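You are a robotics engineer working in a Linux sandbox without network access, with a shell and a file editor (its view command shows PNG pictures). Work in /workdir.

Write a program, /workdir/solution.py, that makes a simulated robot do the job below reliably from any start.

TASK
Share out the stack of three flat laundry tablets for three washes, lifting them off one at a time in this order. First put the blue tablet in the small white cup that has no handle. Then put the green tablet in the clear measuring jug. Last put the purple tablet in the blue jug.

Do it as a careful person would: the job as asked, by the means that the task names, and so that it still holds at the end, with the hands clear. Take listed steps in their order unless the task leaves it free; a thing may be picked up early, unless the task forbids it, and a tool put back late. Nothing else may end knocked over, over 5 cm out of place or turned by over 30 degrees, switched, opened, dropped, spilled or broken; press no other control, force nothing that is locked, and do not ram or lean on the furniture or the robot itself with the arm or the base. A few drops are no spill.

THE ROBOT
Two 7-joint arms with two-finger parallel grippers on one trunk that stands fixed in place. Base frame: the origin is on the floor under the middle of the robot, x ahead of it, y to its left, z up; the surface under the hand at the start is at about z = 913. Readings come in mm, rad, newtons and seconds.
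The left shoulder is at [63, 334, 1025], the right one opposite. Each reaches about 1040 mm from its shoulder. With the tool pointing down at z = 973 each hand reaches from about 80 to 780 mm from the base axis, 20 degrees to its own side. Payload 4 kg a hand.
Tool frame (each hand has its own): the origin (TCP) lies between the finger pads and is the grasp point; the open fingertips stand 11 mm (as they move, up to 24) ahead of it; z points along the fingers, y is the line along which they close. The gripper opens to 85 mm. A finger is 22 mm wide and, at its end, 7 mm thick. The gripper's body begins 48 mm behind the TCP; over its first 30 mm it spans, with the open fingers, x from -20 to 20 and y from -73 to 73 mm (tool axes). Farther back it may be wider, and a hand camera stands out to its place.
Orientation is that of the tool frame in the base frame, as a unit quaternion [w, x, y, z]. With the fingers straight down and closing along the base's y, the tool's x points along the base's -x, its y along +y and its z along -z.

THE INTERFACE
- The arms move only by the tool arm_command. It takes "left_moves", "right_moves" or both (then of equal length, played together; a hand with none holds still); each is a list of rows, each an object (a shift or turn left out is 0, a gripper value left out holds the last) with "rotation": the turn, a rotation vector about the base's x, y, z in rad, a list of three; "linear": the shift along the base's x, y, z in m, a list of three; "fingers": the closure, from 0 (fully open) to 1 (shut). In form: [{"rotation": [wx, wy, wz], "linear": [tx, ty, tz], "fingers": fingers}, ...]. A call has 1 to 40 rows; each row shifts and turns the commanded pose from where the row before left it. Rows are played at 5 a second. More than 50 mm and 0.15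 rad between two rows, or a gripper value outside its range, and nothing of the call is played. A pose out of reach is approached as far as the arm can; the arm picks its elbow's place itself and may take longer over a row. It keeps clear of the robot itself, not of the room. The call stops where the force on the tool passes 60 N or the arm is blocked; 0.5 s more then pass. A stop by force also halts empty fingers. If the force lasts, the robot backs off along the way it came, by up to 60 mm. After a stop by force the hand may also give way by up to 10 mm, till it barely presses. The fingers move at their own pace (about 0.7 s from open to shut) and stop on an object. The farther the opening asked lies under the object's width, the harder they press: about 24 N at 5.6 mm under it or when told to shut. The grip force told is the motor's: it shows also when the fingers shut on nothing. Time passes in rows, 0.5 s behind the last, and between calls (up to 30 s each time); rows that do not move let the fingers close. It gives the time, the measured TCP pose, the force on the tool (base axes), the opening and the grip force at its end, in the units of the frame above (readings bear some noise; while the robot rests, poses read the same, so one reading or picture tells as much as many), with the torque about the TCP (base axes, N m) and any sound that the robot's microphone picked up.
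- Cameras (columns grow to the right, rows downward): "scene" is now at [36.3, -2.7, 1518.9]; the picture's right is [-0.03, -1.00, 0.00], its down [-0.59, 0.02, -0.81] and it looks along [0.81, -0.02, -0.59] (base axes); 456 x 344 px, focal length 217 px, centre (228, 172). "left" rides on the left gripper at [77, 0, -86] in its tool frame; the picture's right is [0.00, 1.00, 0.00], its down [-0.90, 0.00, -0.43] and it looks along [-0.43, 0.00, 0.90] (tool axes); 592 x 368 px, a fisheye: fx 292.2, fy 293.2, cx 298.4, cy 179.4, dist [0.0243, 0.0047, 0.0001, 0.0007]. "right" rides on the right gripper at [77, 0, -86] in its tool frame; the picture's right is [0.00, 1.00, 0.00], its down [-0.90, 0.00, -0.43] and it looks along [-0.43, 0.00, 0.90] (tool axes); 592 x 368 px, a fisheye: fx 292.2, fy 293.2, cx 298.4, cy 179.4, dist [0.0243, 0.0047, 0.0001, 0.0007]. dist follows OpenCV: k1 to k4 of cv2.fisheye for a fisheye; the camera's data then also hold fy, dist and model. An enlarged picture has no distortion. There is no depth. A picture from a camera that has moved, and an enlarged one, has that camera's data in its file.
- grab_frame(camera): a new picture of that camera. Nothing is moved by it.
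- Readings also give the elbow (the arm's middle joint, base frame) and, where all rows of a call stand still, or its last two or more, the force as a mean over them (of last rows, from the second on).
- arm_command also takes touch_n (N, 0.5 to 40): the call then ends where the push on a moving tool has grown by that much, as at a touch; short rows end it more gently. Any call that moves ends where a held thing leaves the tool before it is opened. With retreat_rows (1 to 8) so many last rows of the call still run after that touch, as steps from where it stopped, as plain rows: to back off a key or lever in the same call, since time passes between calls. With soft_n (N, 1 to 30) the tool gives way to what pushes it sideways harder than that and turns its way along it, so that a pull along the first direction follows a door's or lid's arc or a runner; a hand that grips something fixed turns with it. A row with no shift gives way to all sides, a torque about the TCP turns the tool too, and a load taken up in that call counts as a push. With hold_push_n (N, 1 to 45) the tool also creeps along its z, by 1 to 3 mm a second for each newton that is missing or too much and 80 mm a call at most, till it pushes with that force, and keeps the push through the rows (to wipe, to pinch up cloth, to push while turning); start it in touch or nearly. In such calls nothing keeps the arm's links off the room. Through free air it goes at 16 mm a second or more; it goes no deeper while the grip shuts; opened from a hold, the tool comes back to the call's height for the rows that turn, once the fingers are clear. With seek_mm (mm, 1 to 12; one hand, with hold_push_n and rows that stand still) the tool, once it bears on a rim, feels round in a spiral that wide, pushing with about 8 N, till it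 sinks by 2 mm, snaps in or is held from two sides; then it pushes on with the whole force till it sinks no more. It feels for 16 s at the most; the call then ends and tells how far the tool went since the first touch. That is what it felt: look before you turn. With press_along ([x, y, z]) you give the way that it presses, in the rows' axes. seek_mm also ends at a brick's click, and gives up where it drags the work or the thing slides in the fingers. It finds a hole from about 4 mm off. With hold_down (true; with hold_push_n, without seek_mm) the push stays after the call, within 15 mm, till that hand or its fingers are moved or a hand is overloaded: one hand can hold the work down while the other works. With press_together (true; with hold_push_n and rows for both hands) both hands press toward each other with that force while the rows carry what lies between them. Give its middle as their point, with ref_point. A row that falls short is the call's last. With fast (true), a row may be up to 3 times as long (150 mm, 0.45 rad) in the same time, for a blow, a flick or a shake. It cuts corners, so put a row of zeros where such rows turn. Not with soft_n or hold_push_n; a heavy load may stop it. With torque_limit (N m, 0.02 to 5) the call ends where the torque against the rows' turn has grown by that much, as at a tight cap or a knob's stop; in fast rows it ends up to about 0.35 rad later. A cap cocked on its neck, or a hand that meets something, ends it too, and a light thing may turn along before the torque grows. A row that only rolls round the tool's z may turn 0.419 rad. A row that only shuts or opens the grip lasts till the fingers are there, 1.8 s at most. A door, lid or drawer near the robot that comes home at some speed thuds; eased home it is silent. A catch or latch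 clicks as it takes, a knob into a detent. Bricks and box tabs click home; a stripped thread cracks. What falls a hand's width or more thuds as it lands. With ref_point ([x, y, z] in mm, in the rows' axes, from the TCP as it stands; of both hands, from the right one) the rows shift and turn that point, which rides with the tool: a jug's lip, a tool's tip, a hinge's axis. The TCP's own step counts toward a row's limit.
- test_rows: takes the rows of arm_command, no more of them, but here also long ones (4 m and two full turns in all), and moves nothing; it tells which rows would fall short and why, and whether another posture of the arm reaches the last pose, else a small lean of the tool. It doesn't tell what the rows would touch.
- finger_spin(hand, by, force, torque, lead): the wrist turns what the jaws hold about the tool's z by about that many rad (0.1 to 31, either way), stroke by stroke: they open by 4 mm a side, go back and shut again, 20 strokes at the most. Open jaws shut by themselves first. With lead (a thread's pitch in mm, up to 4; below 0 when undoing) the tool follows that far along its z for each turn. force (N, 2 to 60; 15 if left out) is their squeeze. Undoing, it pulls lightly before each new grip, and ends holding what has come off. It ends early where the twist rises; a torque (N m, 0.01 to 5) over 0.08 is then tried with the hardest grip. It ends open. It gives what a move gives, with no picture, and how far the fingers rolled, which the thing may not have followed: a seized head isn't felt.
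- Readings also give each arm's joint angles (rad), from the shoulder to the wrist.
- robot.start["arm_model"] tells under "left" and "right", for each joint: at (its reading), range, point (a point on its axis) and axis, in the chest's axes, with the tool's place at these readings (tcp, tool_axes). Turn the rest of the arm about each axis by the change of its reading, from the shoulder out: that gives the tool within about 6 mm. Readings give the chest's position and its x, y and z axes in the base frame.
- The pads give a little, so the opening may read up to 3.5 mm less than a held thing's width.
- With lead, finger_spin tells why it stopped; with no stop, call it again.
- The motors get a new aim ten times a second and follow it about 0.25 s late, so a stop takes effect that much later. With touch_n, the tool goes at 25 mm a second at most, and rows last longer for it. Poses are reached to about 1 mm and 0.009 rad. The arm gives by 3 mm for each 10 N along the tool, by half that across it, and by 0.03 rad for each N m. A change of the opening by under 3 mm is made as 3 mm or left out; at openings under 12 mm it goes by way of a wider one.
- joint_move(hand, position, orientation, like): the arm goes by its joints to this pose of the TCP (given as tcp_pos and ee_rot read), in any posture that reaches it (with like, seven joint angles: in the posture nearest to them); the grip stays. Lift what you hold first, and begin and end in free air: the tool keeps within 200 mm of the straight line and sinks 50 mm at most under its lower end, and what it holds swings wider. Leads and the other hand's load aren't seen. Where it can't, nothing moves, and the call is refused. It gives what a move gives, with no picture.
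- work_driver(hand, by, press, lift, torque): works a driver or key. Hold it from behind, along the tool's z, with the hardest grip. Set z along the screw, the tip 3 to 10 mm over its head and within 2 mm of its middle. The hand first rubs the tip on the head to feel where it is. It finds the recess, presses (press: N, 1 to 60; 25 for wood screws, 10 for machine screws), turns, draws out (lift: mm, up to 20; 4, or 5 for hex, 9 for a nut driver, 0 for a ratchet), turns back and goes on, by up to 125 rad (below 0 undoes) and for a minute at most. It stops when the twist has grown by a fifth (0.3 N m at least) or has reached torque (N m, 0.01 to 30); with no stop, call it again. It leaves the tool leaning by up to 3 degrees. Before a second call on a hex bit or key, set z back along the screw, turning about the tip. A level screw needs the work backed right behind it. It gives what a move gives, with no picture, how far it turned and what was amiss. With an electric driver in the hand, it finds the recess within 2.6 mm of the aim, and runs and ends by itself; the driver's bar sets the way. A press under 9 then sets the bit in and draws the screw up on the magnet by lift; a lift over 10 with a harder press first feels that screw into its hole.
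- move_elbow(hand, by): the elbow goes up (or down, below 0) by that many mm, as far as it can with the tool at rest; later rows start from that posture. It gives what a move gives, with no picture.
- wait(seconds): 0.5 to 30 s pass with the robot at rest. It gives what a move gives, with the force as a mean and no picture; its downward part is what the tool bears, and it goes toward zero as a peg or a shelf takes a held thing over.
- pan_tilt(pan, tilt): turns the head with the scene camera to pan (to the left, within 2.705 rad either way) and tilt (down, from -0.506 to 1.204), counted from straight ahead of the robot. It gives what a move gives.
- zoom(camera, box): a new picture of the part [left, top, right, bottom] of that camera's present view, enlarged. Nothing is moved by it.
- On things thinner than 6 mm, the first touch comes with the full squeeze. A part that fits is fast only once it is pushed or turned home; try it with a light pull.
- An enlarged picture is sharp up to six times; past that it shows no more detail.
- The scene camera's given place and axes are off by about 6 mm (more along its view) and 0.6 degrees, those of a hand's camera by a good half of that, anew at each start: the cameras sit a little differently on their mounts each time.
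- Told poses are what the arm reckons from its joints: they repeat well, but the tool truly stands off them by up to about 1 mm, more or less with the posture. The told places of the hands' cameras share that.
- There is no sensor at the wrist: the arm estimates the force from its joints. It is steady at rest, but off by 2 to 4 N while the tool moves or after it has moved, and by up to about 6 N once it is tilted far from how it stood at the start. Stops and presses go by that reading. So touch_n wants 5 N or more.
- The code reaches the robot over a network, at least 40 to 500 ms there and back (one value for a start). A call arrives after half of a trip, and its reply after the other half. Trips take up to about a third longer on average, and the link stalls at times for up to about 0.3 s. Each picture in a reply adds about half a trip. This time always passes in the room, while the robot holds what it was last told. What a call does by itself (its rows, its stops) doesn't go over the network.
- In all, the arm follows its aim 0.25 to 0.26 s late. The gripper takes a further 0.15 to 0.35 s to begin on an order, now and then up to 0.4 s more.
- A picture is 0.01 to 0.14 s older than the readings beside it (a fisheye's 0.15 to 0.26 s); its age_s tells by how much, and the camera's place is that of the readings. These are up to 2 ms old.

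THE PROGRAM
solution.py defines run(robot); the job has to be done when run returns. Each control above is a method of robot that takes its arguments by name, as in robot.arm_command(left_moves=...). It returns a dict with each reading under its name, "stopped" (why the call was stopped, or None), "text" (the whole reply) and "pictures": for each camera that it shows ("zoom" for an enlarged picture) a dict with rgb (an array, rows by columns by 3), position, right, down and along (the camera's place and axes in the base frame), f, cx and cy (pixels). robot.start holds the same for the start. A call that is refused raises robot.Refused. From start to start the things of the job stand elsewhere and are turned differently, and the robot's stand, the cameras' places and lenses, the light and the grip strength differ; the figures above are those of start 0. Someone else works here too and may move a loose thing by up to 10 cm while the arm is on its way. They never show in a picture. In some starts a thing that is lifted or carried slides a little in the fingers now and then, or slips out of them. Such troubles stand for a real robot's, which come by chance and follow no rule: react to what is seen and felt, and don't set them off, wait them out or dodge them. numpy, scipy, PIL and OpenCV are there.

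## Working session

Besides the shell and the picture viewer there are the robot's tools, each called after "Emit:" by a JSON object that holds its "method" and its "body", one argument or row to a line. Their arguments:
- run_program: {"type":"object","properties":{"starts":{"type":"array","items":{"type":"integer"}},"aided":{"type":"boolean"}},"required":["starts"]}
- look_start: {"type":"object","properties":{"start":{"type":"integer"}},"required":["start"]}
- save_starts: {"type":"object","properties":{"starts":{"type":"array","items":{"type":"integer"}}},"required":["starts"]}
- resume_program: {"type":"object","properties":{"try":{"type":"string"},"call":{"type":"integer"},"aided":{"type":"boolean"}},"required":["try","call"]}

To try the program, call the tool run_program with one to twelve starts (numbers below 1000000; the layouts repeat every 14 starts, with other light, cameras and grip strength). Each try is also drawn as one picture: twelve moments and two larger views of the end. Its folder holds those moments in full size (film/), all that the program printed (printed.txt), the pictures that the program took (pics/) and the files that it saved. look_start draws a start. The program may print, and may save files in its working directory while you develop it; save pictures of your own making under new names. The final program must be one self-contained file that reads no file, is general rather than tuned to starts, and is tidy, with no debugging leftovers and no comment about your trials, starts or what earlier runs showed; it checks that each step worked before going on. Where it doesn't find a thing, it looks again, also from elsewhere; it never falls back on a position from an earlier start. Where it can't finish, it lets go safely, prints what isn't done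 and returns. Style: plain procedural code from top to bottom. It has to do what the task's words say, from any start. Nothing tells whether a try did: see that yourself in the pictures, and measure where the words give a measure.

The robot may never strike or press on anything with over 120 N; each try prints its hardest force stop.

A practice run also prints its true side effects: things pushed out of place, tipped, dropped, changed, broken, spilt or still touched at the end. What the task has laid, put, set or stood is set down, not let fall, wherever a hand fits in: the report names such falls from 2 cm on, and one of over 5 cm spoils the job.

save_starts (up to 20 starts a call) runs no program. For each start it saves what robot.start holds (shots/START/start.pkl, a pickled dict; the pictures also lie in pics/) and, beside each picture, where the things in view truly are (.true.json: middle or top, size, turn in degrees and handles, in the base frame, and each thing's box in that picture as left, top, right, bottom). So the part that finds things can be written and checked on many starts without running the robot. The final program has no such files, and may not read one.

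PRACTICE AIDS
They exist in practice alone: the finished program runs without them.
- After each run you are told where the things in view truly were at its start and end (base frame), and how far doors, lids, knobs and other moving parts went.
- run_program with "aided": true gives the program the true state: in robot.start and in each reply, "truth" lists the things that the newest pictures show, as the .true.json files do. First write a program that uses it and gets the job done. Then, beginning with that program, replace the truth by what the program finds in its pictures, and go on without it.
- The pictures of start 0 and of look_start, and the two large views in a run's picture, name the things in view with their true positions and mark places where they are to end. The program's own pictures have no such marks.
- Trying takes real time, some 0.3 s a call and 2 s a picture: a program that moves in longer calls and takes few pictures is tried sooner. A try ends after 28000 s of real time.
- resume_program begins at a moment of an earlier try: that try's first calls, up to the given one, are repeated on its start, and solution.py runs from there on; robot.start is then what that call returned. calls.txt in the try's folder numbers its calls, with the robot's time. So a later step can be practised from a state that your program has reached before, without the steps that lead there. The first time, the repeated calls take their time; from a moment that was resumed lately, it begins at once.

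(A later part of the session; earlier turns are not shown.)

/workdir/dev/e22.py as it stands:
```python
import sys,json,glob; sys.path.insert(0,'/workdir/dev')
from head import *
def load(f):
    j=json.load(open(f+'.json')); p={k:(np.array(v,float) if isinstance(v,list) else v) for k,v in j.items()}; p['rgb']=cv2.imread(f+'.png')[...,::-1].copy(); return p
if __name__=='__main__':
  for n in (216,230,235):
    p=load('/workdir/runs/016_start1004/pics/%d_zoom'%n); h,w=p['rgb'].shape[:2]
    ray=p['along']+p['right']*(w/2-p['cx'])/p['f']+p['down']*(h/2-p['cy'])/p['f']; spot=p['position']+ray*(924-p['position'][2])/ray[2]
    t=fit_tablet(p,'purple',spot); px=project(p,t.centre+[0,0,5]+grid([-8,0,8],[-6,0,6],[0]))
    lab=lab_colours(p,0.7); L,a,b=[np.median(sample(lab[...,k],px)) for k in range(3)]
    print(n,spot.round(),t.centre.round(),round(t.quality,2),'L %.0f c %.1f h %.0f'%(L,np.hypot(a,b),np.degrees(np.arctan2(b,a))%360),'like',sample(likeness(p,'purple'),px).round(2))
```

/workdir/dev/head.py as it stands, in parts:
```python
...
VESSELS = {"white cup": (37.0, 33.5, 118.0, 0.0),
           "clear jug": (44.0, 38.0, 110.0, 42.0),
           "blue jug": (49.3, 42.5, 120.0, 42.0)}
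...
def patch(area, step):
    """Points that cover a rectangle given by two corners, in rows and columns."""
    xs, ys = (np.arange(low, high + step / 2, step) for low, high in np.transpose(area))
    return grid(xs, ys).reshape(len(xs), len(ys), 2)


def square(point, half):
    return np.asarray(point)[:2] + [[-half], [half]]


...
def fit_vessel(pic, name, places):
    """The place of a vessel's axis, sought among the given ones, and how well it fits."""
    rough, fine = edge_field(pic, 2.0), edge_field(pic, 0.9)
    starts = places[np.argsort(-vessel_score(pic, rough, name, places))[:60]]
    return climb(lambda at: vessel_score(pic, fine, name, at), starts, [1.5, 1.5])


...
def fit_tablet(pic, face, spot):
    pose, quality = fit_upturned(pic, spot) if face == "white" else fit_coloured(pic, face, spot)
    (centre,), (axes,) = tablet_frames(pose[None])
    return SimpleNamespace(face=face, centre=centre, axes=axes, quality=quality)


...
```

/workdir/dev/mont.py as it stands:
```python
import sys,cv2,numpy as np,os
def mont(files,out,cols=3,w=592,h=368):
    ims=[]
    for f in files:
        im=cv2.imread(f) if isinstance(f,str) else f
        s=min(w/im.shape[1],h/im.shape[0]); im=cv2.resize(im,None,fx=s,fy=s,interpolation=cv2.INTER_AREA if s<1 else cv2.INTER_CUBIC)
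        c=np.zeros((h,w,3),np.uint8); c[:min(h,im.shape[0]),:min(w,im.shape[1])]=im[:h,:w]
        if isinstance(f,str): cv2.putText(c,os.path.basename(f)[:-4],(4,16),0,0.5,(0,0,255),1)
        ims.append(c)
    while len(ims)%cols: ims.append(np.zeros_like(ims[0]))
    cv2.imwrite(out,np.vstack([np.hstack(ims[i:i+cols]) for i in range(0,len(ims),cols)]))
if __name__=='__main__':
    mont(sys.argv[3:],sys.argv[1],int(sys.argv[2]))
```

View /workdir/view/a.png

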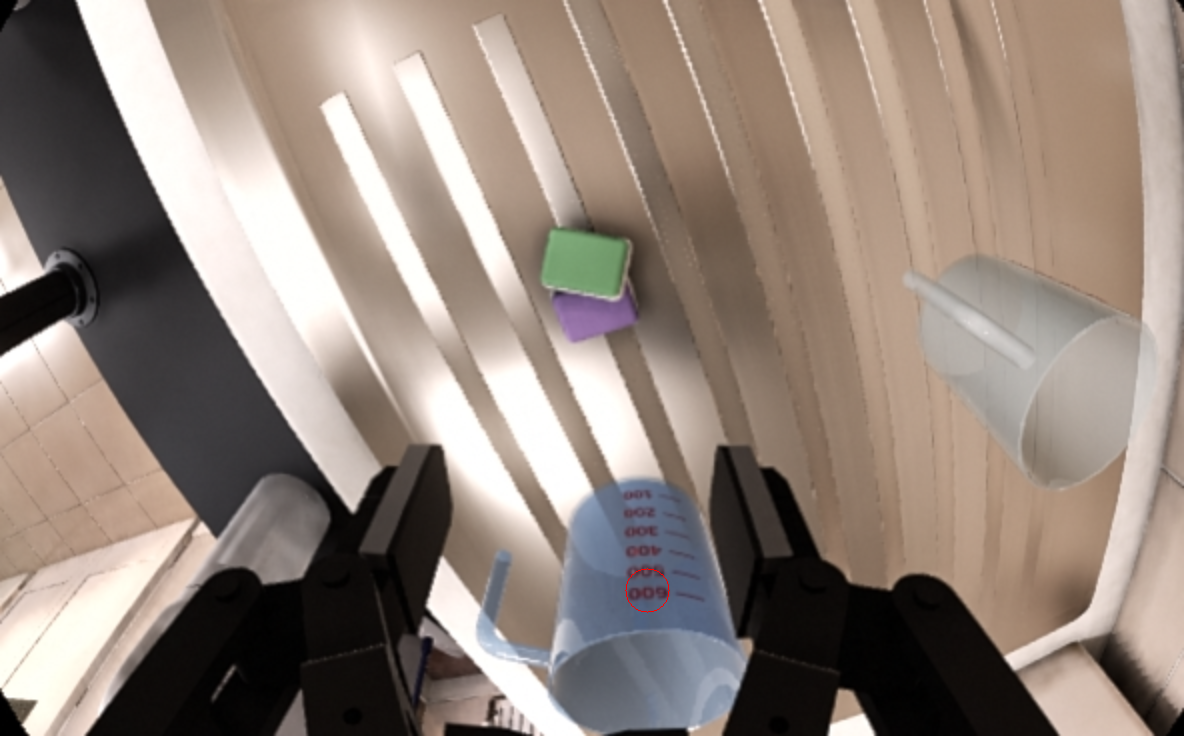

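Emit:
{"method": "run_program", "body": {
  "starts": [3000,3001,3002,3003,3004,3005,3006]
}}

```text
start 3000: the program ran to its end; ended at 170 s after 133 calls; force stops 0; side effects: none; picture: runs/021_start3000/film.png
truly, at the start (base frame, mm): laundry tablet middle [530.0, 20.0, 940.0], turned 180.0 degrees; dosing cup middle [658.0, 135.0, 972.0], turned 52.0 degrees; laundry tablet middle [530.0, 20.0, 929.0], turned 180.0 degrees; measuring jug middle [684.0, -33.0, 968.0], turned -152.0 degrees; laundry tablet middle [530.0, 20.0, 918.0], turned 180.0 degrees; catch jug middle [820.0, -209.0, 973.0], turned 164.0 degrees
truly, at the end (base frame, mm): laundry tablet middle [661.0, 135.0, 922.0], turned 180.0 degrees; dosing cup middle [658.0, 135.0, 972.0], turned 52.0 degrees; laundry tablet middle [713.0, -22.0, 922.0], turned -146.0 degrees; measuring jug middle [684.0, -32.0, 968.0], turned -153.0 degrees; laundry tablet middle [850.0, -205.0, 922.0], turned 122.0 degrees; catch jug middle [820.0, -209.0, 973.0], turned 164.0 degrees
truly, parts that move: cold tap handle turns from 0 (shut) to 180 (open) degrees: 0 at the start, 0 to 0 on the way, 0 at the end; detergent drawer slides from 0 (shut) to 150 (open) mm: 0 at the start, 0 to 0 on the way, 0 at the end; washer spin speed button slides from 0 (shut) to 3 (open) mm: -0 at the start, -0 to -0 on the way, -0 at the end; washer extra rinse button slides from 0 (shut) to 3 (open) mm: -0 at the start, -0 to -0 on the way, -0 at the end; hot tap handle turns from 0 (shut) to 180 (open) degrees: 0 at the start, 0 to 0 on the way, 0 at the end; stain remover trigger turns from 0 (shut) to 24 (open) degrees: -0 at the start, -0 to -0 on the way, -0 at the end
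The blue tablet is in the white cup.
The green tablet is in the clear jug.
The purple tablet is in the blue jug.

start 3001: the program ran to its end; ended at 137 s after 123 calls; force stops 0; side effects: none; picture: runs/021_start3001/film.png
truly, at the start (base frame, mm): laundry tablet middle [480.0, 70.0, 940.0], turned 180.0 degrees; dosing cup middle [642.0, 202.0, 972.0], turned 93.0 degrees; laundry tablet middle [480.0, 70.0, 929.0], turned 180.0 degrees; measuring jug middle [739.0, -90.0, 968.0], turned 45.0 degrees; laundry tablet middle [480.0, 70.0, 918.0], turned 180.0 degrees; catch jug middle [366.0, -248.0, 973.0], turned 81.0 degrees
truly, at the end (base frame, mm): laundry tablet middle [637.0, 205.0, 922.0], turned -107.0 degrees; dosing cup middle [643.0, 201.0, 972.0], turned 95.0 degrees; laundry tablet middle [737.0, -102.0, 922.0], turned -161.0 degrees; measuring jug middle [739.0, -90.0, 968.0], turned 45.0 degrees; laundry tablet middle [369.0, -272.0, 922.0], turned 172.0 degrees; catch jug middle [366.0, -248.0, 973.0], turned 81.0 degrees
truly, parts that move: cold tap handle turns from 0 (shut) to 180 (open) degrees: 0 at the start, 0 to 0 on the way, 0 at the end; detergent drawer slides from 0 (shut) to 150 (open) mm: 0 at the start, 0 to 0 on the way, 0 at the end; stain remover trigger turns from 0 (shut) to 24 (open) degrees: -0 at the start, -0 to -0 on the way, -0 at the end; hot tap handle turns from 0 (shut) to 180 (open) degrees: 0 at the start, 0 to 0 on the way, 0 at the end; washer programme dial turns from 0 (shut) to 300 (open) degrees: 0 at the start, 0 to 0 on the way, 0 at the end; washer start button slides from 0 (shut) to 3 (open) mm: -0 at the start, -0 to -0 on the way, -0 at the end; washer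 extra rinse button slides from 0 (shut) to 3 (open) mm: -0 at the start, -0 to -0 on the way, -0 at the end; washer spin speed button slides from 0 (shut) to 3 (open) mm: -0 at the start, -0 to -0 on the way, -0 at the end
The blue tablet is in the white cup.
The green tablet is in the clear jug.
The purple tablet is in the blue jug.

start 3002: the program ran to its end; ended at 150 s after 129 calls; force stops 0; side effects: none; picture: runs/021_start3002/film.png
truly, at the start (base frame, mm): laundry tablet middle [480.0, 20.0, 940.0], turned 180.0 degrees; dosing cup middle [586.0, 203.0, 972.0], turned 161.0 degrees; laundry tablet middle [480.0, 20.0, 929.0], turned 180.0 degrees; measuring jug middle [555.0, -169.0, 968.0], turned 145.0 degrees; laundry tablet middle [480.0, 20.0, 918.0], turned 180.0 degrees; catch jug middle [688.0, -343.0, 973.0], turned 133.0 degrees; cold tap handle middle [724.0, 290.0, 1038.0], turned to 0.0 degrees (shut 0.0, open 180.0)
truly, at the end (base frame, mm): laundry tablet middle [590.0, 203.0, 922.0], turned -179.0 degrees; dosing cup middle [586.0, 203.0, 972.0], turned 161.0 degrees; laundry tablet middle [572.0, -179.0, 922.0], turned -164.0 degrees; measuring jug middle [554.0, -169.0, 968.0], turned 145.0 degrees; laundry tablet middle [707.0, -360.0, 922.0], turned 156.0 degrees; catch jug middle [688.0, -343.0, 973.0], turned 133.0 degrees
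truly, parts that move: cold tap handle turns from 0 (shut) to 180 (open) degrees: 0 at the start, 0 to 0 on the way, 0 at the end; detergent drawer slides from 0 (shut) to 150 (open) mm: 0 at the start, 0 to 0 on the way, 0 at the end; washer spin speed button slides from 0 (shut) to 3 (open) mm: -0 at the start, -0 to -0 on the way, -0 at the end; washer extra rinse button slides from 0 (shut) to 3 (open) mm: -0 at the start, -0 to -0 on the way, -0 at the end; stain remover trigger turns from 0 (shut) to 24 (open) degrees: -0 at the start, -0 to -0 on the way, -0 at the end; hot tap handle turns from 0 (shut) to 180 (open) degrees: 0 at the start, 0 to 0 on the way, 0 at the end
The blue tablet is in the white cup.
The green tablet is in the clear jug.
The purple tablet is in the blue jug.

start 3003: the program ran to its end; ended at 154 s after 126 calls; force stops 0; side effects: none; picture: runs/021_start3003/film.png
truly, at the start (base frame, mm): laundry tablet middle [480.0, 20.0, 940.0], turned 180.0 degrees; dosing cup middle [671.0, 103.0, 972.0], turned 26.0 degrees; laundry tablet middle [480.0, 20.0, 929.0], turned 180.0 degrees; measuring jug middle [735.0, -56.0, 968.0], turned -78.0 degrees; laundry tablet middle [480.0, 20.0, 918.0], turned 180.0 degrees; catch jug middle [660.0, -298.0, 973.0], turned -20.0 degrees; cold tap handle middle [724.0, 290.0, 1038.0], turned to 0.0 degrees (shut 0.0, open 180.0)
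truly, at the end (base frame, mm): laundry tablet middle [680.0, 105.0, 922.0], turned 173.0 degrees; dosing cup middle [675.0, 103.0, 972.0], turned 26.0 degrees; laundry tablet middle [739.0, -41.0, 922.0], turned 131.0 degrees; measuring jug middle [735.0, -56.0, 968.0], turned -78.0 degrees; laundry tablet middle [649.0, -297.0, 932.0], turned 109.0 degrees; catch jug middle [660.0, -298.0, 973.0], turned -20.0 degrees
truly, parts that move: cold tap handle turns from 0 (shut) to 180 (open) degrees: 0 at the start, 0 to 0 on the way, 0 at the end; detergent drawer slides from 0 (shut) to 150 (open) mm: 0 at the start, 0 to 0 on the way, 0 at the end; washer spin speed button slides from 0 (shut) to 3 (open) mm: -0 at the start, -0 to -0 on the way, -0 at the end; washer extra rinse button slides from 0 (shut) to 3 (open) mm: -0 at the start, -0 to -0 on the way, -0 at the end; stain remover trigger turns from 0 (shut) to 24 (open) degrees: -0 at the start, -0 to -0 on the way, -0 at the end; hot tap handle turns from 0 (shut) to 180 (open) degrees: 0 at the start, 0 to 0 on the way, 0 at the end
The blue tablet is in the white cup.
The green tablet is in the clear jug.
The purple tablet is in the blue jug.

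start 3004: the program ran to its end; ended at 169 s after 135 calls; force stops 0; side effects: none; picture: runs/021_start3004/film.png
truly, at the start (base frame, mm): laundry tablet middle [480.0, 20.0, 940.0], turned 180.0 degrees; dosing cup middle [637.0, 140.0, 972.0], turned 135.0 degrees; laundry tablet middle [480.0, 20.0, 929.0], turned 180.0 degrees; measuring jug middle [762.0, -11.0, 968.0], turned 4.0 degrees; laundry tablet middle [480.0, 20.0, 918.0], turned 180.0 degrees; catch jug middle [590.0, -138.0, 973.0], turned 118.0 degrees; cold tap handle middle [724.0, 290.0, 1038.0], turned to 0.0 degrees (shut 0.0, open 180.0)
truly, at the end (base frame, mm): laundry tablet middle [638.0, 132.0, 922.0], turned 147.0 degrees; dosing cup middle [639.0, 138.0, 972.0], turned 133.0 degrees; laundry tablet middle [749.0, -18.0, 922.0], turned 152.0 degrees; measuring jug middle [762.0, -12.0, 968.0], turned 4.0 degrees; laundry tablet middle [609.0, -153.0, 922.0], turned -172.0 degrees; catch jug middle [590.0, -138.0, 973.0], turned 118.0 degrees
truly, parts that move: cold tap handle turns from 0 (shut) to 180 (open) degrees: 0 at the start, 0 to 0 on the way, 0 at the end; detergent drawer slides from 0 (shut) to 150 (open) mm: 0 at the start, 0 to 0 on the way, 0 at the end; hot tap handle turns from 0 (shut) to 180 (open) degrees: 0 at the start, 0 to 0 on the way, 0 at the end; stain remover trigger turns from 0 (shut) to 24 (open) degrees: -0 at the start, -0 to -0 on the way, -0 at the end
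The blue tablet is in the white cup.
The green tablet is in the clear jug.
The purple tablet is in the blue jug.

start 3005: the program ran to its end; ended at 194 s after 159 calls; force stops 0; side effects: none; picture: runs/021_start3005/film.png
truly, at the start (base frame, mm): laundry tablet middle [480.0, 70.0, 940.0], turned 180.0 degrees; dosing cup middle [779.0, 255.0, 972.0], turned 93.0 degrees; laundry tablet middle [480.0, 70.0, 929.0], turned 180.0 degrees; measuring jug middle [743.0, -73.0, 968.0], turned 168.0 degrees; laundry tablet middle [480.0, 70.0, 918.0], turned 180.0 degrees; catch jug middle [498.0, -313.0, 973.0], turned -33.0 degrees
truly, at the end (base frame, mm): laundry tablet middle [765.0, 254.0, 938.0], turned 1.0 degrees; dosing cup middle [782.0, 254.0, 972.0], turned 93.0 degrees; laundry tablet middle [763.0, -68.0, 922.0], turned -127.0 degrees; measuring jug middle [744.0, -72.0, 968.0], turned 169.0 degrees; laundry tablet middle [490.0, -302.0, 922.0], turned 159.0 degrees; catch jug middle [498.0, -313.0, 973.0], turned -33.0 degrees
truly, parts that move: cold tap handle turns from 0 (shut) to 180 (open) degrees: 0 at the start, 0 to 0 on the way, 0 at the end; detergent drawer slides from 0 (shut) to 150 (open) mm: 0 at the start, 0 to 0 on the way, 0 at the end; stain remover trigger turns from 0 (shut) to 24 (open) degrees: -0 at the start, -0 to -0 on the way, -0 at the end; hot tap handle turns from 0 (shut) to 180 (open) degrees: 0 at the start, 0 to 0 on the way, 0 at the end; washer programme dial turns from 0 (shut) to 300 (open) degrees: 0 at the start, 0 to 0 on the way, 0 at the end
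The blue tablet is in the white cup.
The green tablet is in the clear jug.
The purple tablet is in the blue jug.

start 3006: the program ran to its end; ended at 190 s after 165 calls; force stops 0; side effects: none; picture: runs/021_start3006/film.png
truly, at the start (base frame, mm): laundry tablet middle [480.0, -180.0, 940.0], turned 180.0 degrees; dosing cup middle [710.0, 168.0, 972.0], turned 55.0 degrees; laundry tablet middle [480.0, -180.0, 929.0], turned 180.0 degrees; measuring jug middle [670.0, -252.0, 968.0], turned 134.0 degrees; laundry tablet middle [480.0, -180.0, 918.0], turned 180.0 degrees; catch jug middle [429.0, -322.0, 973.0], turned 150.0 degrees; cold tap handle middle [724.0, 90.0, 1038.0], turned to 0.0 degrees (shut 0.0, open 180.0); sink plug middle [688.0, 48.0, 925.0], turned -150.0 degrees
truly, at the end (base frame, mm): laundry tablet middle [714.0, 169.0, 922.0], turned 177.0 degrees; dosing cup middle [710.0, 169.0, 972.0], turned 55.0 degrees; laundry tablet middle [480.0, -180.0, 929.0], turned 180.0 degrees; measuring jug middle [670.0, -252.0, 968.0], turned 134.0 degrees; laundry tablet middle [480.0, -180.0, 918.0], turned 180.0 degrees; catch jug middle [429.0, -322.0, 973.0], turned 150.0 degrees
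truly, parts that move: cold tap handle turns from 0 (shut) to 180 (open) degrees: 0 at the start, 0 to 0 on the way, 0 at the end; detergent drawer slides from 0 (shut) to 150 (open) mm: 0 at the start, 0 to 0 on the way, 0 at the end; stain remover trigger turns from 0 (shut) to 24 (open) degrees: -0 at the start, -0 to -0 on the way, -0 at the end; hot tap handle turns from 0 (shut) to 180 (open) degrees: 0 at the start, 0 to 0 on the way, 0 at the end
The blue tablet is in the white cup.
Stopped: the green tablet could not be brought to the clear jug
Not done: the green tablet into the clear jug.
Not done: the purple tablet into the blue jug.
```

Emit:
{"method": "run_program", "body": {
  "starts": [3007,3008,3009,3010,3011,3012,3013]
}}

```text
start 3007: the program ran to its end; ended at 174 s after 133 calls; force stops 0; side effects: none; picture: runs/022_start3007/film.png
truly, at the start (base frame, mm): laundry tablet middle [480.0, 20.0, 940.0], turned 180.0 degrees; dosing cup middle [780.0, 166.0, 972.0], turned -1.0 degrees; laundry tablet middle [480.0, 20.0, 929.0], turned 180.0 degrees; measuring jug middle [651.0, 130.0, 968.0], turned -171.0 degrees; laundry tablet middle [480.0, 20.0, 918.0], turned 180.0 degrees; catch jug middle [766.0, -176.0, 973.0], turned 9.0 degrees; cold tap handle middle [724.0, 290.0, 1038.0], turned to 0.0 degrees (shut 0.0, open 180.0)
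truly, at the end (base frame, mm): laundry tablet middle [792.0, 165.0, 932.0], turned -149.0 degrees; dosing cup middle [790.0, 169.0, 972.0], turned -6.0 degrees; laundry tablet middle [683.0, 132.0, 922.0], turned -179.0 degrees; measuring jug middle [652.0, 130.0, 968.0], turned -171.0 degrees; laundry tablet middle [748.0, -193.0, 922.0], turned -89.0 degrees; catch jug middle [767.0, -177.0, 973.0], turned 8.0 degrees
truly, parts that move: cold tap handle turns from 0 (shut) to 180 (open) degrees: 0 at the start, 0 to 0 on the way, 0 at the end; detergent drawer slides from 0 (shut) to 150 (open) mm: 0 at the start, 0 to 0 on the way, 0 at the end; washer spin speed button slides from 0 (shut) to 3 (open) mm: -0 at the start, -0 to -0 on the way, -0 at the end; washer extra rinse button slides from 0 (shut) to 3 (open) mm: -0 at the start, -0 to -0 on the way, -0 at the end; hot tap handle turns from 0 (shut) to 180 (open) degrees: 0 at the start, 0 to 0 on the way, 0 at the end; stain remover trigger turns from 0 (shut) to 24 (open) degrees: -0 at the start, -0 to -0 on the way, -0 at the end
The blue tablet is in the white cup.
The green tablet is in the clear jug.
The purple tablet is in the blue jug.

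start 3008: the program ran to its end; ended at 155 s after 126 calls; force stops 0; side effects: none; picture: runs/022_start3008/film.png
truly, at the start (base frame, mm): laundry tablet middle [480.0, -30.0, 940.0], turned 180.0 degrees; dosing cup middle [703.0, 300.0, 972.0], turned -170.0 degrees; laundry tablet middle [480.0, -30.0, 929.0], turned 180.0 degrees; measuring jug middle [768.0, -19.0, 968.0], turned -39.0 degrees; laundry tablet middle [480.0, -30.0, 918.0], turned 180.0 degrees; catch jug middle [488.0, -389.0, 973.0], turned 156.0 degrees; cold tap handle middle [724.0, 240.0, 1038.0], turned to 0.0 degrees (shut 0.0, open 180.0)
truly, at the end (base frame, mm): laundry tablet middle [706.0, 298.0, 922.0], turned -174.0 degrees; dosing cup middle [701.0, 299.0, 972.0], turned -167.0 degrees; laundry tablet middle [762.0, -6.0, 922.0], turned -170.0 degrees; measuring jug middle [764.0, -20.0, 968.0], turned -40.0 degrees; laundry tablet middle [509.0, -386.0, 922.0], turned 125.0 degrees; catch jug middle [489.0, -389.0, 973.0], turned 155.0 degrees
truly, parts that move: cold tap handle turns from 0 (shut) to 180 (open) degrees: 0 at the start, 0 to 0 on the way, -0 at the end; detergent drawer slides from 0 (shut) to 150 (open) mm: 0 at the start, 0 to 0 on the way, 0 at the end; washer spin speed button slides from 0 (shut) to 3 (open) mm: -0 at the start, -0 to -0 on the way, -0 at the end; washer extra rinse button slides from 0 (shut) to 3 (open) mm: -0 at the start, -0 to -0 on the way, -0 at the end; stain remover trigger turns from 0 (shut) to 24 (open) degrees: -0 at the start, -0 to -0 on the way, -0 at the end; hot tap handle turns from 0 (shut) to 180 (open) degrees: 0 at the start, 0 to 0 on the way, 0 at the end; washer start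 button slides from 0 (shut) to 3 (open) mm: -0 at the start, -0 to -0 on the way, -0 at the end; washer programme dial turns from 0 (shut) to 300 (open) degrees: 0 at the start, 0 to 0 on the way, 0 at the end
The blue tablet is in the white cup.
The green tablet is in the clear jug.
The purple tablet is in the blue jug.

start 3009: the program ran to its end; ended at 162 s after 111 calls; force stops 0; side effects: none; picture: runs/022_start3009/film.png
truly, at the start (base frame, mm): laundry tablet middle [530.0, 20.0, 940.0], turned 180.0 degrees; dosing cup middle [648.0, 149.0, 972.0], turned 72.0 degrees; laundry tablet middle [530.0, 20.0, 929.0], turned 180.0 degrees; measuring jug middle [826.0, 93.0, 968.0], turned -111.0 degrees; laundry tablet middle [530.0, 20.0, 918.0], turned 180.0 degrees; catch jug middle [674.0, -166.0, 973.0], turned -138.0 degrees
truly, at the end (base frame, mm): dosing cup middle [648.0, 149.0, 972.0], turned 72.0 degrees; laundry tablet middle [844.0, 114.0, 922.0], turned 176.0 degrees; measuring jug middle [828.0, 92.0, 968.0], turned -111.0 degrees; laundry tablet middle [693.0, -146.0, 922.0], turned 180.0 degrees; catch jug middle [674.0, -166.0, 973.0], turned -138.0 degrees
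truly, parts that move: cold tap handle turns from 0 (shut) to 180 (open) degrees: 0 at the start, 0 to 0 on the way, 0 at the end; detergent drawer slides from 0 (shut) to 150 (open) mm: 0 at the start, 0 to 0 on the way, 0 at the end; washer spin speed button slides from 0 (shut) to 3 (open) mm: -0 at the start, -0 to -0 on the way, -0 at the end; washer extra rinse button slides from 0 (shut) to 3 (open) mm: -0 at the start, -0 to -0 on the way, -0 at the end; stain remover trigger turns from 0 (shut) to 24 (open) degrees: -0 at the start, -0 to -0 on the way, -0 at the end; hot tap handle turns from 0 (shut) to 180 (open) degrees: 0 at the start, 0 to 0 on the way, 0 at the end
The blue tablet is in the white cup.
The green tablet is in the clear jug.
The purple tablet is in the blue jug.

start 3010: the program ran to its end; ended at 166 s after 111 calls; force stops 0; side effects: none; picture: runs/022_start3010/film.png
truly, at the start (base frame, mm): laundry tablet middle [530.0, 20.0, 940.0], turned 180.0 degrees; dosing cup middle [850.0, 248.0, 972.0], turned 180.0 degrees; laundry tablet middle [530.0, 20.0, 929.0], turned 180.0 degrees; measuring jug middle [771.0, 10.0, 968.0], turned -154.0 degrees; laundry tablet middle [530.0, 20.0, 918.0], turned 180.0 degrees; catch jug middle [789.0, -205.0, 973.0], turned -36.0 degrees
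truly, at the end (base frame, mm): dosing cup middle [850.0, 248.0, 972.0], turned -179.0 degrees; laundry tablet middle [792.0, 28.0, 922.0], turned -88.0 degrees; measuring jug middle [772.0, 10.0, 968.0], turned -153.0 degrees; laundry tablet middle [783.0, -195.0, 922.0], turned -171.0 degrees; catch jug middle [788.0, -206.0, 973.0], turned -37.0 degrees
truly, parts that move: cold tap handle turns from 0 (shut) to 180 (open) degrees: 0 at the start, 0 to 0 on the way, 0 at the end; detergent drawer slides from 0 (shut) to 150 (open) mm: 0 at the start, 0 to 0 on the way, 0 at the end; washer spin speed button slides from 0 (shut) to 3 (open) mm: -0 at the start, -0 to -0 on the way, -0 at the end; washer extra rinse button slides from 0 (shut) to 3 (open) mm: -0 at the start, -0 to -0 on the way, -0 at the end; stain remover trigger turns from 0 (shut) to 24 (open) degrees: -0 at the start, -0 to -0 on the way, -0 at the end; hot tap handle turns from 0 (shut) to 180 (open) degrees: 0 at the start, 0 to 0 on the way, 0 at the end
The blue tablet is in the white cup.
The green tablet is in the clear jug.
The purple tablet is in the blue jug.

start 3011: the program ran to its end; ended at 141 s after 129 calls; force stops 0; side effects: none; picture: runs/022_start3011/film.png
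truly, at the start (base frame, mm): laundry tablet middle [480.0, 20.0, 940.0], turned 180.0 degrees; dosing cup middle [576.0, 209.0, 972.0], turned -77.0 degrees; laundry tablet middle [480.0, 20.0, 929.0], turned 180.0 degrees; measuring jug middle [707.0, 79.0, 968.0], turned 90.0 degrees; laundry tablet middle [480.0, 20.0, 918.0], turned 180.0 degrees; catch jug middle [686.0, -308.0, 973.0], turned -65.0 degrees
truly, at the end (base frame, mm): laundry tablet middle [580.0, 208.0, 922.0], turned 157.0 degrees; dosing cup middle [576.0, 209.0, 972.0], turned -78.0 degrees; laundry tablet middle [712.0, 68.0, 922.0], turned -119.0 degrees; measuring jug middle [707.0, 79.0, 968.0], turned 90.0 degrees; laundry tablet middle [678.0, -291.0, 922.0], turned -166.0 degrees; catch jug middle [686.0, -308.0, 973.0], turned -65.0 degrees
truly, parts that move: cold tap handle turns from 0 (shut) to 180 (open) degrees: 0 at the start, 0 to 0 on the way, 0 at the end; detergent drawer slides from 0 (shut) to 150 (open) mm: 0 at the start, 0 to 0 on the way, 0 at the end; washer spin speed button slides from 0 (shut) to 3 (open) mm: -0 at the start, -0 to -0 on the way, -0 at the end; washer extra rinse button slides from 0 (shut) to 3 (open) mm: -0 at the start, -0 to -0 on the way, -0 at the end; stain remover trigger turns from 0 (shut) to 24 (open) degrees: -0 at the start, -0 to -0 on the way, -0 at the end; hot tap handle turns from 0 (shut) to 180 (open) degrees: 0 at the start, 0 to 0 on the way, 0 at the end
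The blue tablet is in the white cup.
The green tablet is in the clear jug.
The purple tablet is in the blue jug.

start 3012: the program ran to its end; ended at 138 s after 125 calls; force stops 0; side effects: none; picture: runs/022_start3012/film.png
truly, at the start (base frame, mm): laundry tablet middle [480.0, 20.0, 940.0], turned 180.0 degrees; dosing cup middle [779.0, 35.0, 972.0], turned 80.0 degrees; laundry tablet middle [480.0, 20.0, 929.0], turned 180.0 degrees; measuring jug middle [552.0, 156.0, 968.0], turned 175.0 degrees; laundry tablet middle [480.0, 20.0, 918.0], turned 180.0 degrees; catch jug middle [568.0, -319.0, 973.0], turned 39.0 degrees; cold tap handle middle [724.0, 290.0, 1038.0], turned to 0.0 degrees (shut 0.0, open 180.0)
truly, at the end (base frame, mm): dosing cup middle [779.0, 35.0, 972.0], turned 80.0 degrees; laundry tablet middle [581.0, 155.0, 922.0], turned 171.0 degrees; measuring jug middle [552.0, 156.0, 968.0], turned 175.0 degrees; laundry tablet middle [565.0, -335.0, 932.0], turned 93.0 degrees; catch jug middle [568.0, -319.0, 973.0], turned 39.0 degrees
truly, parts that move: cold tap handle turns from 0 (shut) to 180 (open) degrees: 0 at the start, 0 to 0 on the way, 0 at the end; detergent drawer slides from 0 (shut) to 150 (open) mm: 0 at the start, 0 to 0 on the way, 0 at the end; stain remover trigger turns from 0 (shut) to 24 (open) degrees: -0 at the start, -0 to -0 on the way, -0 at the end; hot tap handle turns from 0 (shut) to 180 (open) degrees: 0 at the start, 0 to 0 on the way, 0 at the end
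The blue tablet is in the white cup.
The green tablet is in the clear jug.
The purple tablet is in the blue jug.

start 3013: the program ran to its end; ended at 195 s after 153 calls; force stops 0; side effects: none; picture: runs/022_start3013/film.png
truly, at the start (base frame, mm): laundry tablet middle [530.0, 70.0, 940.0], turned 180.0 degrees; dosing cup middle [835.0, 272.0, 972.0], turned -68.0 degrees; laundry tablet middle [530.0, 70.0, 929.0], turned 180.0 degrees; measuring jug middle [791.0, -121.0, 968.0], turned 129.0 degrees; laundry tablet middle [530.0, 70.0, 918.0], turned 180.0 degrees; catch jug middle [728.0, 101.0, 973.0], turned 110.0 degrees
truly, at the end (base frame, mm): dosing cup middle [834.0, 275.0, 972.0], turned -66.0 degrees; laundry tablet middle [803.0, -145.0, 922.0], turned -121.0 degrees; measuring jug middle [794.0, -120.0, 968.0], turned 129.0 degrees; laundry tablet middle [735.0, 70.0, 922.0], turned 141.0 degrees; catch jug middle [728.0, 100.0, 973.0], turned 110.0 degrees
truly, parts that move: cold tap handle turns from 0 (shut) to 180 (open) degrees: 0 at the start, 0 to 0 on the way, 0 at the end; detergent drawer slides from 0 (shut) to 150 (open) mm: 0 at the start, 0 to 0 on the way, 0 at the end; washer spin speed button slides from 0 (shut) to 3 (open) mm: -0 at the start, -0 to -0 on the way, -0 at the end; washer extra rinse button slides from 0 (shut) to 3 (open) mm: -0 at the start, -0 to -0 on the way, -0 at the end; stain remover trigger turns from 0 (shut) to 24 (open) degrees: -0 at the start, -0 to -0 on the way, -0 at the end; hot tap handle turns from 0 (shut) to 180 (open) degrees: 0 at the start, 0 to 0 on the way, 0 at the end
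The blue tablet is in the white cup.
The tablet has slipped out of the fingers.
The green tablet is in the clear jug.
The purple tablet is in the blue jug.
```

```bash
cd /workdir && awk '{printf "%s:%s(%s) ", $1, substr($4,1,1), int($2)}' runs/021_start3006/calls.txt; echo; cd dev; cat > e28.py <<'E'
from e22 import *
from mont import mont
D='/workdir/runs/021_start3006/pics/'
F=[f[:-4] for f in sorted(glob.glob(D+'*.png'))]; print(' '.join(f.split('/')[-1] for f in F)); ims=[]
for f in [f for f in F if int(f.split('/')[-1][:3])>=int(sys.argv[1])][:30]:
    p=load(f); im=p['rgb'][...,::-1].copy(); cv2.putText(im,f.split('/')[-1],(5,40),0,1.4,(0,0,255),3); ims.append(im)
mont(ims,'/workdir/view/a.png',6,260,200)
E
python3 e28.py 55
```

```text
1:p(1) 2:a(4) 3:a(5) 4:g(5) 5:z(6) 6:z(6) 7:z(7) 8:z(7) 9:z(8) 10:z(9) 11:z(9) 12:z(10) 13:a(14) 14:g(14) 15:z(14) 16:a(17) 17:a(19) 18:a(22) 19:g(22) 20:z(23) 21:a(25) 22:g(25) 23:a(27) 24:g(27) 25:a(29) 26:g(30) 27:a(31) 28:a(33) 29:a(34) 30:a(38) 31:g(38) 32:a(39) 33:g(39) 34:a(43) 35:g(43) 36:a(44) 37:a(46) 38:a(47) 39:a(48) 40:a(53) 41:g(54) 42:z(54) 43:a(58) 44:g(59) 45:z(59) 46:z(59) 47:z(60) 48:z(60) 49:z(61) 50:z(61) 51:z(62) 52:z(62) 53:z(63) 54:a(66) 55:g(66) 56:z(67) 57:a(70) 58:g(70) 59:a(71) 60:g(71) 61:a(73) 62:g(73) 63:a(75) 64:a(77) 65:a(78) 66:a(81) 67:g(81) 68:a(82) 69:a(86) 70:g(86) 71:z(86) 72:z(86) 73:z(87) 74:z(87) 75:z(88) 76:z(88) 77:z(89) 78:z(89) 79:a(93) 80:g(94) 81:a(95) 82:a(99) 83:g(99) 84:z(99) 85:z(99) 86:z(100) 87:z(100) 88:z(101) 89:z(101) 90:z(102) 91:z(102) 92:a(107) 93:g(107) 94:a(108) 95:a(112) 96:g(112) 97:z(112) 98:z(112) 99:z(113) 100:z(114) 101:z(114) 102:z(115) 103:z(115) 104:a(119) 105:g(119) 106:a(121) 107:a(124) 108:g(125) 109:z(125) 110:z(125) 111:z(126) 112:z(126) 113:z(126) 114:z(127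) 115:z(128) 116:z(128) 117:a(132) 118:g(132) 119:a(134) 120:a(137) 121:g(137) 122:z(138) 123:z(138) 124:z(139) 125:z(139) 126:z(139) 127:z(140) 128:z(141) 129:z(141) 130:a(145) 131:g(145) 132:a(147) 133:a(150) 134:g(150) 135:z(151) 136:z(151) 137:z(152) 138:z(152) 139:z(152) 140:z(153) 141:z(154) 142:z(154) 143:a(158) 144:g(158) 145:a(160) 146:a(163) 147:g(163) 148:z(164) 149:z(164) 150:z(165) 151:z(165) 152:z(165) 153:z(166) 154:z(167) 155:z(167) 156:a(171) 157:g(171) 158:a(174) 159:a(180) 160:a(181) 161:a(183) 162:a(184) 163:a(186) 164:a(188) 165:a(189) 
000_left 000_right 000_scene 005_scene 006_zoom 007_zoom 008_zoom 009_zoom 010_zoom 011_zoom 012_zoom 013_zoom 016_right 017_zoom 022_left 023_zoom 025_left 027_left 030_left 036_left 038_left 040_left 048_left 049_zoom 052_scene 053_zoom 054_zoom 055_zoom 056_zoom 057_zoom 058_zoom 059_zoom 060_zoom 061_zoom 064_right 065_zoom 067_right 069_right 072_right 078_right 082_scene 083_zoom 084_zoom 085_zoom 086_zoom 087_zoom 088_zoom 089_zoom 090_zoom 093_right 097_scene 098_zoom 099_zoom 100_zoom 101_zoom 102_zoom 103_zoom 104_zoom 105_zoom 108_right 111_scene 112_zoom 113_zoom 114_zoom 115_zoom 116_zoom 117_zoom 118_zoom 121_right 124_scene 125_zoom 126_zoom 127_zoom 128_zoom 129_zoom 130_zoom 131_zoom 132_zoom 135_right 138_scene 139_zoom 140_zoom 141_zoom 142_zoom 143_zoom 144_zoom 145_zoom 146_zoom 149_right 152_scene 153_zoom 154_zoom 155_zoom 156_zoom 157_zoom 158_zoom 159_zoom 160_zoom 162_right 166_scene 167_zoom 168_zoom 169_zoom 170_zoom 171_zoom 172_zoom 173_zoom 174_zoom 176_right
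```

View /workdir/view/a.png

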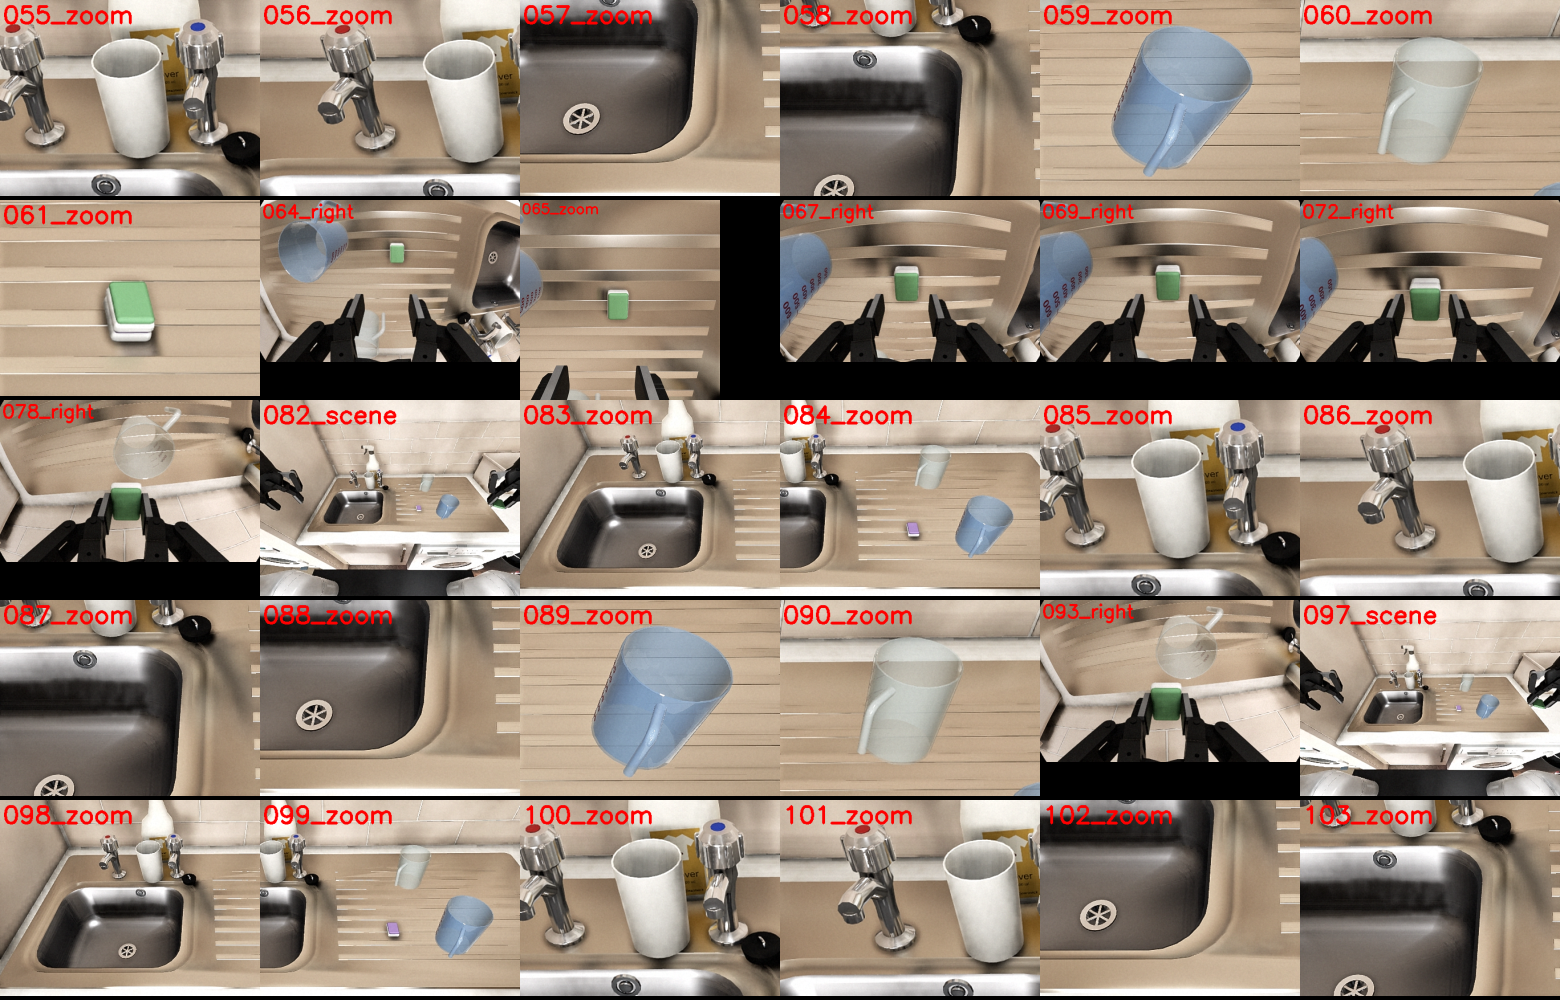

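```bash
cd /workdir/dev && cat > e29.py <<'E'
from e22 import *
D='/workdir/runs/021_start3006/pics/'
true=np.array([684.,-266])
for n in ('060_zoom','090_zoom'):
    p=load(D+n); print(n,[(k,*[np.round(v,2) for v in fit_vessel(p,k,patch(square(true,60),2.5).reshape(-1,2))]) for k in VESSELS])
for n in ('078_right','093_right','108_right','176_right'):
    p=load(D+n); print(n,p['position'],[np.round(v,2) for v in fit_vessel(p,'clear jug',patch(square(true,120),2.5).reshape(-1,2))])
p=load(D+'061_zoom'); print(fit_tablet(p,'green',np.array([515.,-185,924])).centre)
E
python3 e29.py; cat ../runs/021_start3006/pics/078_right.json
```

```text
060_zoom [('white cup', array([ 701.12, -281.19]), np.float64(0.34)), ('clear jug', array([ 713.06, -293.5 ]), np.float64(0.5)), ('blue jug', array([ 709.56, -288.31]), np.float64(0.43))]
090_zoom [('white cup', array([ 705.  , -300.06]), np.float64(0.36)), ('clear jug', array([ 714.  , -297.56]), np.float64(0.49)), ('blue jug', array([ 709.56, -288.69]), np.float64(0.4))]
078_right [ 604.  -286.9 1187. ] [array([ 685.75, -271.19]), np.float64(0.76)]
093_right [ 605.1 -289.6 1187.8] [array([ 686.5 , -271.75]), np.float64(0.75)]
108_right [ 603.  -287.5 1186.5] [array([ 683.81, -272.56]), np.float64(0.75)]
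176_right [ 603.8 -289.2 1187.4] [array([ 686.12, -271.38]), np.float64(0.73)]
[ 513.43677035 -187.81170811  931.85622072]
{"position": [604.0, -286.9, 1187.0], "right": [0.105, 0.994, 0.0282], "down": [0.7972, -0.1011, 0.5952], "along": [0.5945, -0.04, -0.8031], "f": 292.2, "cx": 298.4, "cy": 179.4, "fy": 293.2, "dist": [0.0243, 0.0047, 0.0001, 0.0007], "model": "fisheye", "age_s": 0.232}
```

Emit:
{"method": "save_starts", "body": {
  "starts": [3006,400,401,402,403,404,405,406,407,408,409,410,411,412,413,414,415,416,417,418]
}}

```text
shots/3006: start.pkl, pics/000_scene.true.json, pics/000_right.true.json, pics/000_left.true.json
shots/400: start.pkl, pics/000_scene.true.json, pics/000_right.true.json, pics/000_left.true.json
shots/401: start.pkl, pics/000_scene.true.json, pics/000_right.true.json, pics/000_left.true.json
shots/402: start.pkl, pics/000_scene.true.json, pics/000_right.true.json, pics/000_left.true.json
shots/403: start.pkl, pics/000_scene.true.json, pics/000_right.true.json, pics/000_left.true.json
shots/404: start.pkl, pics/000_scene.true.json, pics/000_right.true.json, pics/000_left.true.json
shots/405: start.pkl, pics/000_scene.true.json, pics/000_right.true.json, pics/000_left.true.json
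shots/406: start.pkl, pics/000_scene.true.json, pics/000_right.true.json, pics/000_left.true.json
shots/407: start.pkl, pics/000_scene.true.json, pics/000_right.true.json, pics/000_left.true.json
shots/408: start.pkl, pics/000_scene.true.json, pics/000_right.true.json, pics/000_left.true.json
shots/409: start.pkl, pics/000_scene.true.json, pics/000_right.true.json, pics/000_left.true.json
shots/410: start.pkl, pics/000_scene.true.json, pics/000_right.true.json, pics/000_left.true.json
shots/411: start.pkl, pics/000_scene.true.json, pics/000_right.true.json, pics/000_left.true.json
shots/412: start.pkl, pics/000_scene.true.json, pics/000_right.true.json, pics/000_left.true.json
shots/413: start.pkl, pics/000_scene.true.json, pics/000_right.true.json, pics/000_left.true.json
shots/414: start.pkl, pics/000_scene.true.json, pics/000_right.true.json, pics/000_left.true.json
shots/415: start.pkl, pics/000_scene.true.json, pics/000_right.true.json, pics/000_left.true.json
shots/416: start.pkl, pics/000_scene.true.json, pics/000_right.true.json, pics/000_left.true.json
shots/417: start.pkl, pics/000_scene.true.json, pics/000_right.true.json, pics/000_left.true.json
shots/418: start.pkl, pics/000_scene.true.json, pics/000_right.true.json, pics/000_left.true.json
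```

```bash
cd /workdir && ls shots | tr '\n' ' '; ls shots/200/pics; python3 -c "
import json;j=json.load(open('shots/200/pics/000_scene.true.json'));print(json.dumps(j)[:1500])"
```

```text
0 1 10 11 12 13 2 200 201 202 203 204 205 206 207 208 209 210 211 212 213 214 215 216 217 218 219 220 221 222 223 224 225 226 227 228 229 230 231 232 233 234 235 236 237 238 239 3 3006 4 400 401 402 403 404 405 406 407 408 409 410 411 412 413 414 415 416 417 418 5 6 7 8 9 000_left.json
000_left.png
000_left.true.json
000_right.json
000_right.png
000_right.true.json
000_scene.json
000_scene.png
000_scene.true.json
{"time_s": 0.0, "things": [{"name": "laundry tablet", "centre": [530.0, 20.0, 940.0], "size": [40.0, 30.0, 11.0], "yaw": 180.0, "tilt": 0, "foot_top_z": [935.0, 946.0], "box": [224, 209, 232, 218]}, {"name": "dosing cup", "centre": [658.0, 135.0, 972.0], "size": [76.0, 74.0, 118.0], "yaw": 52.0, "tilt": 0, "foot_top_z": [913.0, 1031.0], "box": [195, 171, 212, 201]}, {"name": "laundry tablet", "centre": [530.0, 20.0, 929.0], "size": [40.0, 30.0, 11.0], "yaw": 180.0, "tilt": 0, "foot_top_z": [924.0, 935.0]}, {"name": "measuring jug", "centre": [684.0, -33.0, 968.0], "size": [130.0, 88.0, 110.0], "yaw": -152.0, "tilt": 0, "foot_top_z": [913.0, 1023.0], "handles": [[634.0, -59.0, 977.0]], "box": [229, 167, 249, 196]}, {"name": "laundry tablet", "centre": [530.0, 20.0, 918.0], "size": [40.0, 30.0, 11.0], "yaw": 180.0, "tilt": 0, "foot_top_z": [913.0, 924.0]}, {"name": "catch jug", "centre": [820.0, -209.0, 973.0], "size": [140.0, 98.0, 120.0], "yaw": 164.0, "tilt": 0, "foot_top_z": [913.0, 1033.0], "handles": [[760.0, -192.0, 983.0]], "box": [264, 151, 286, 179]}]}
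```

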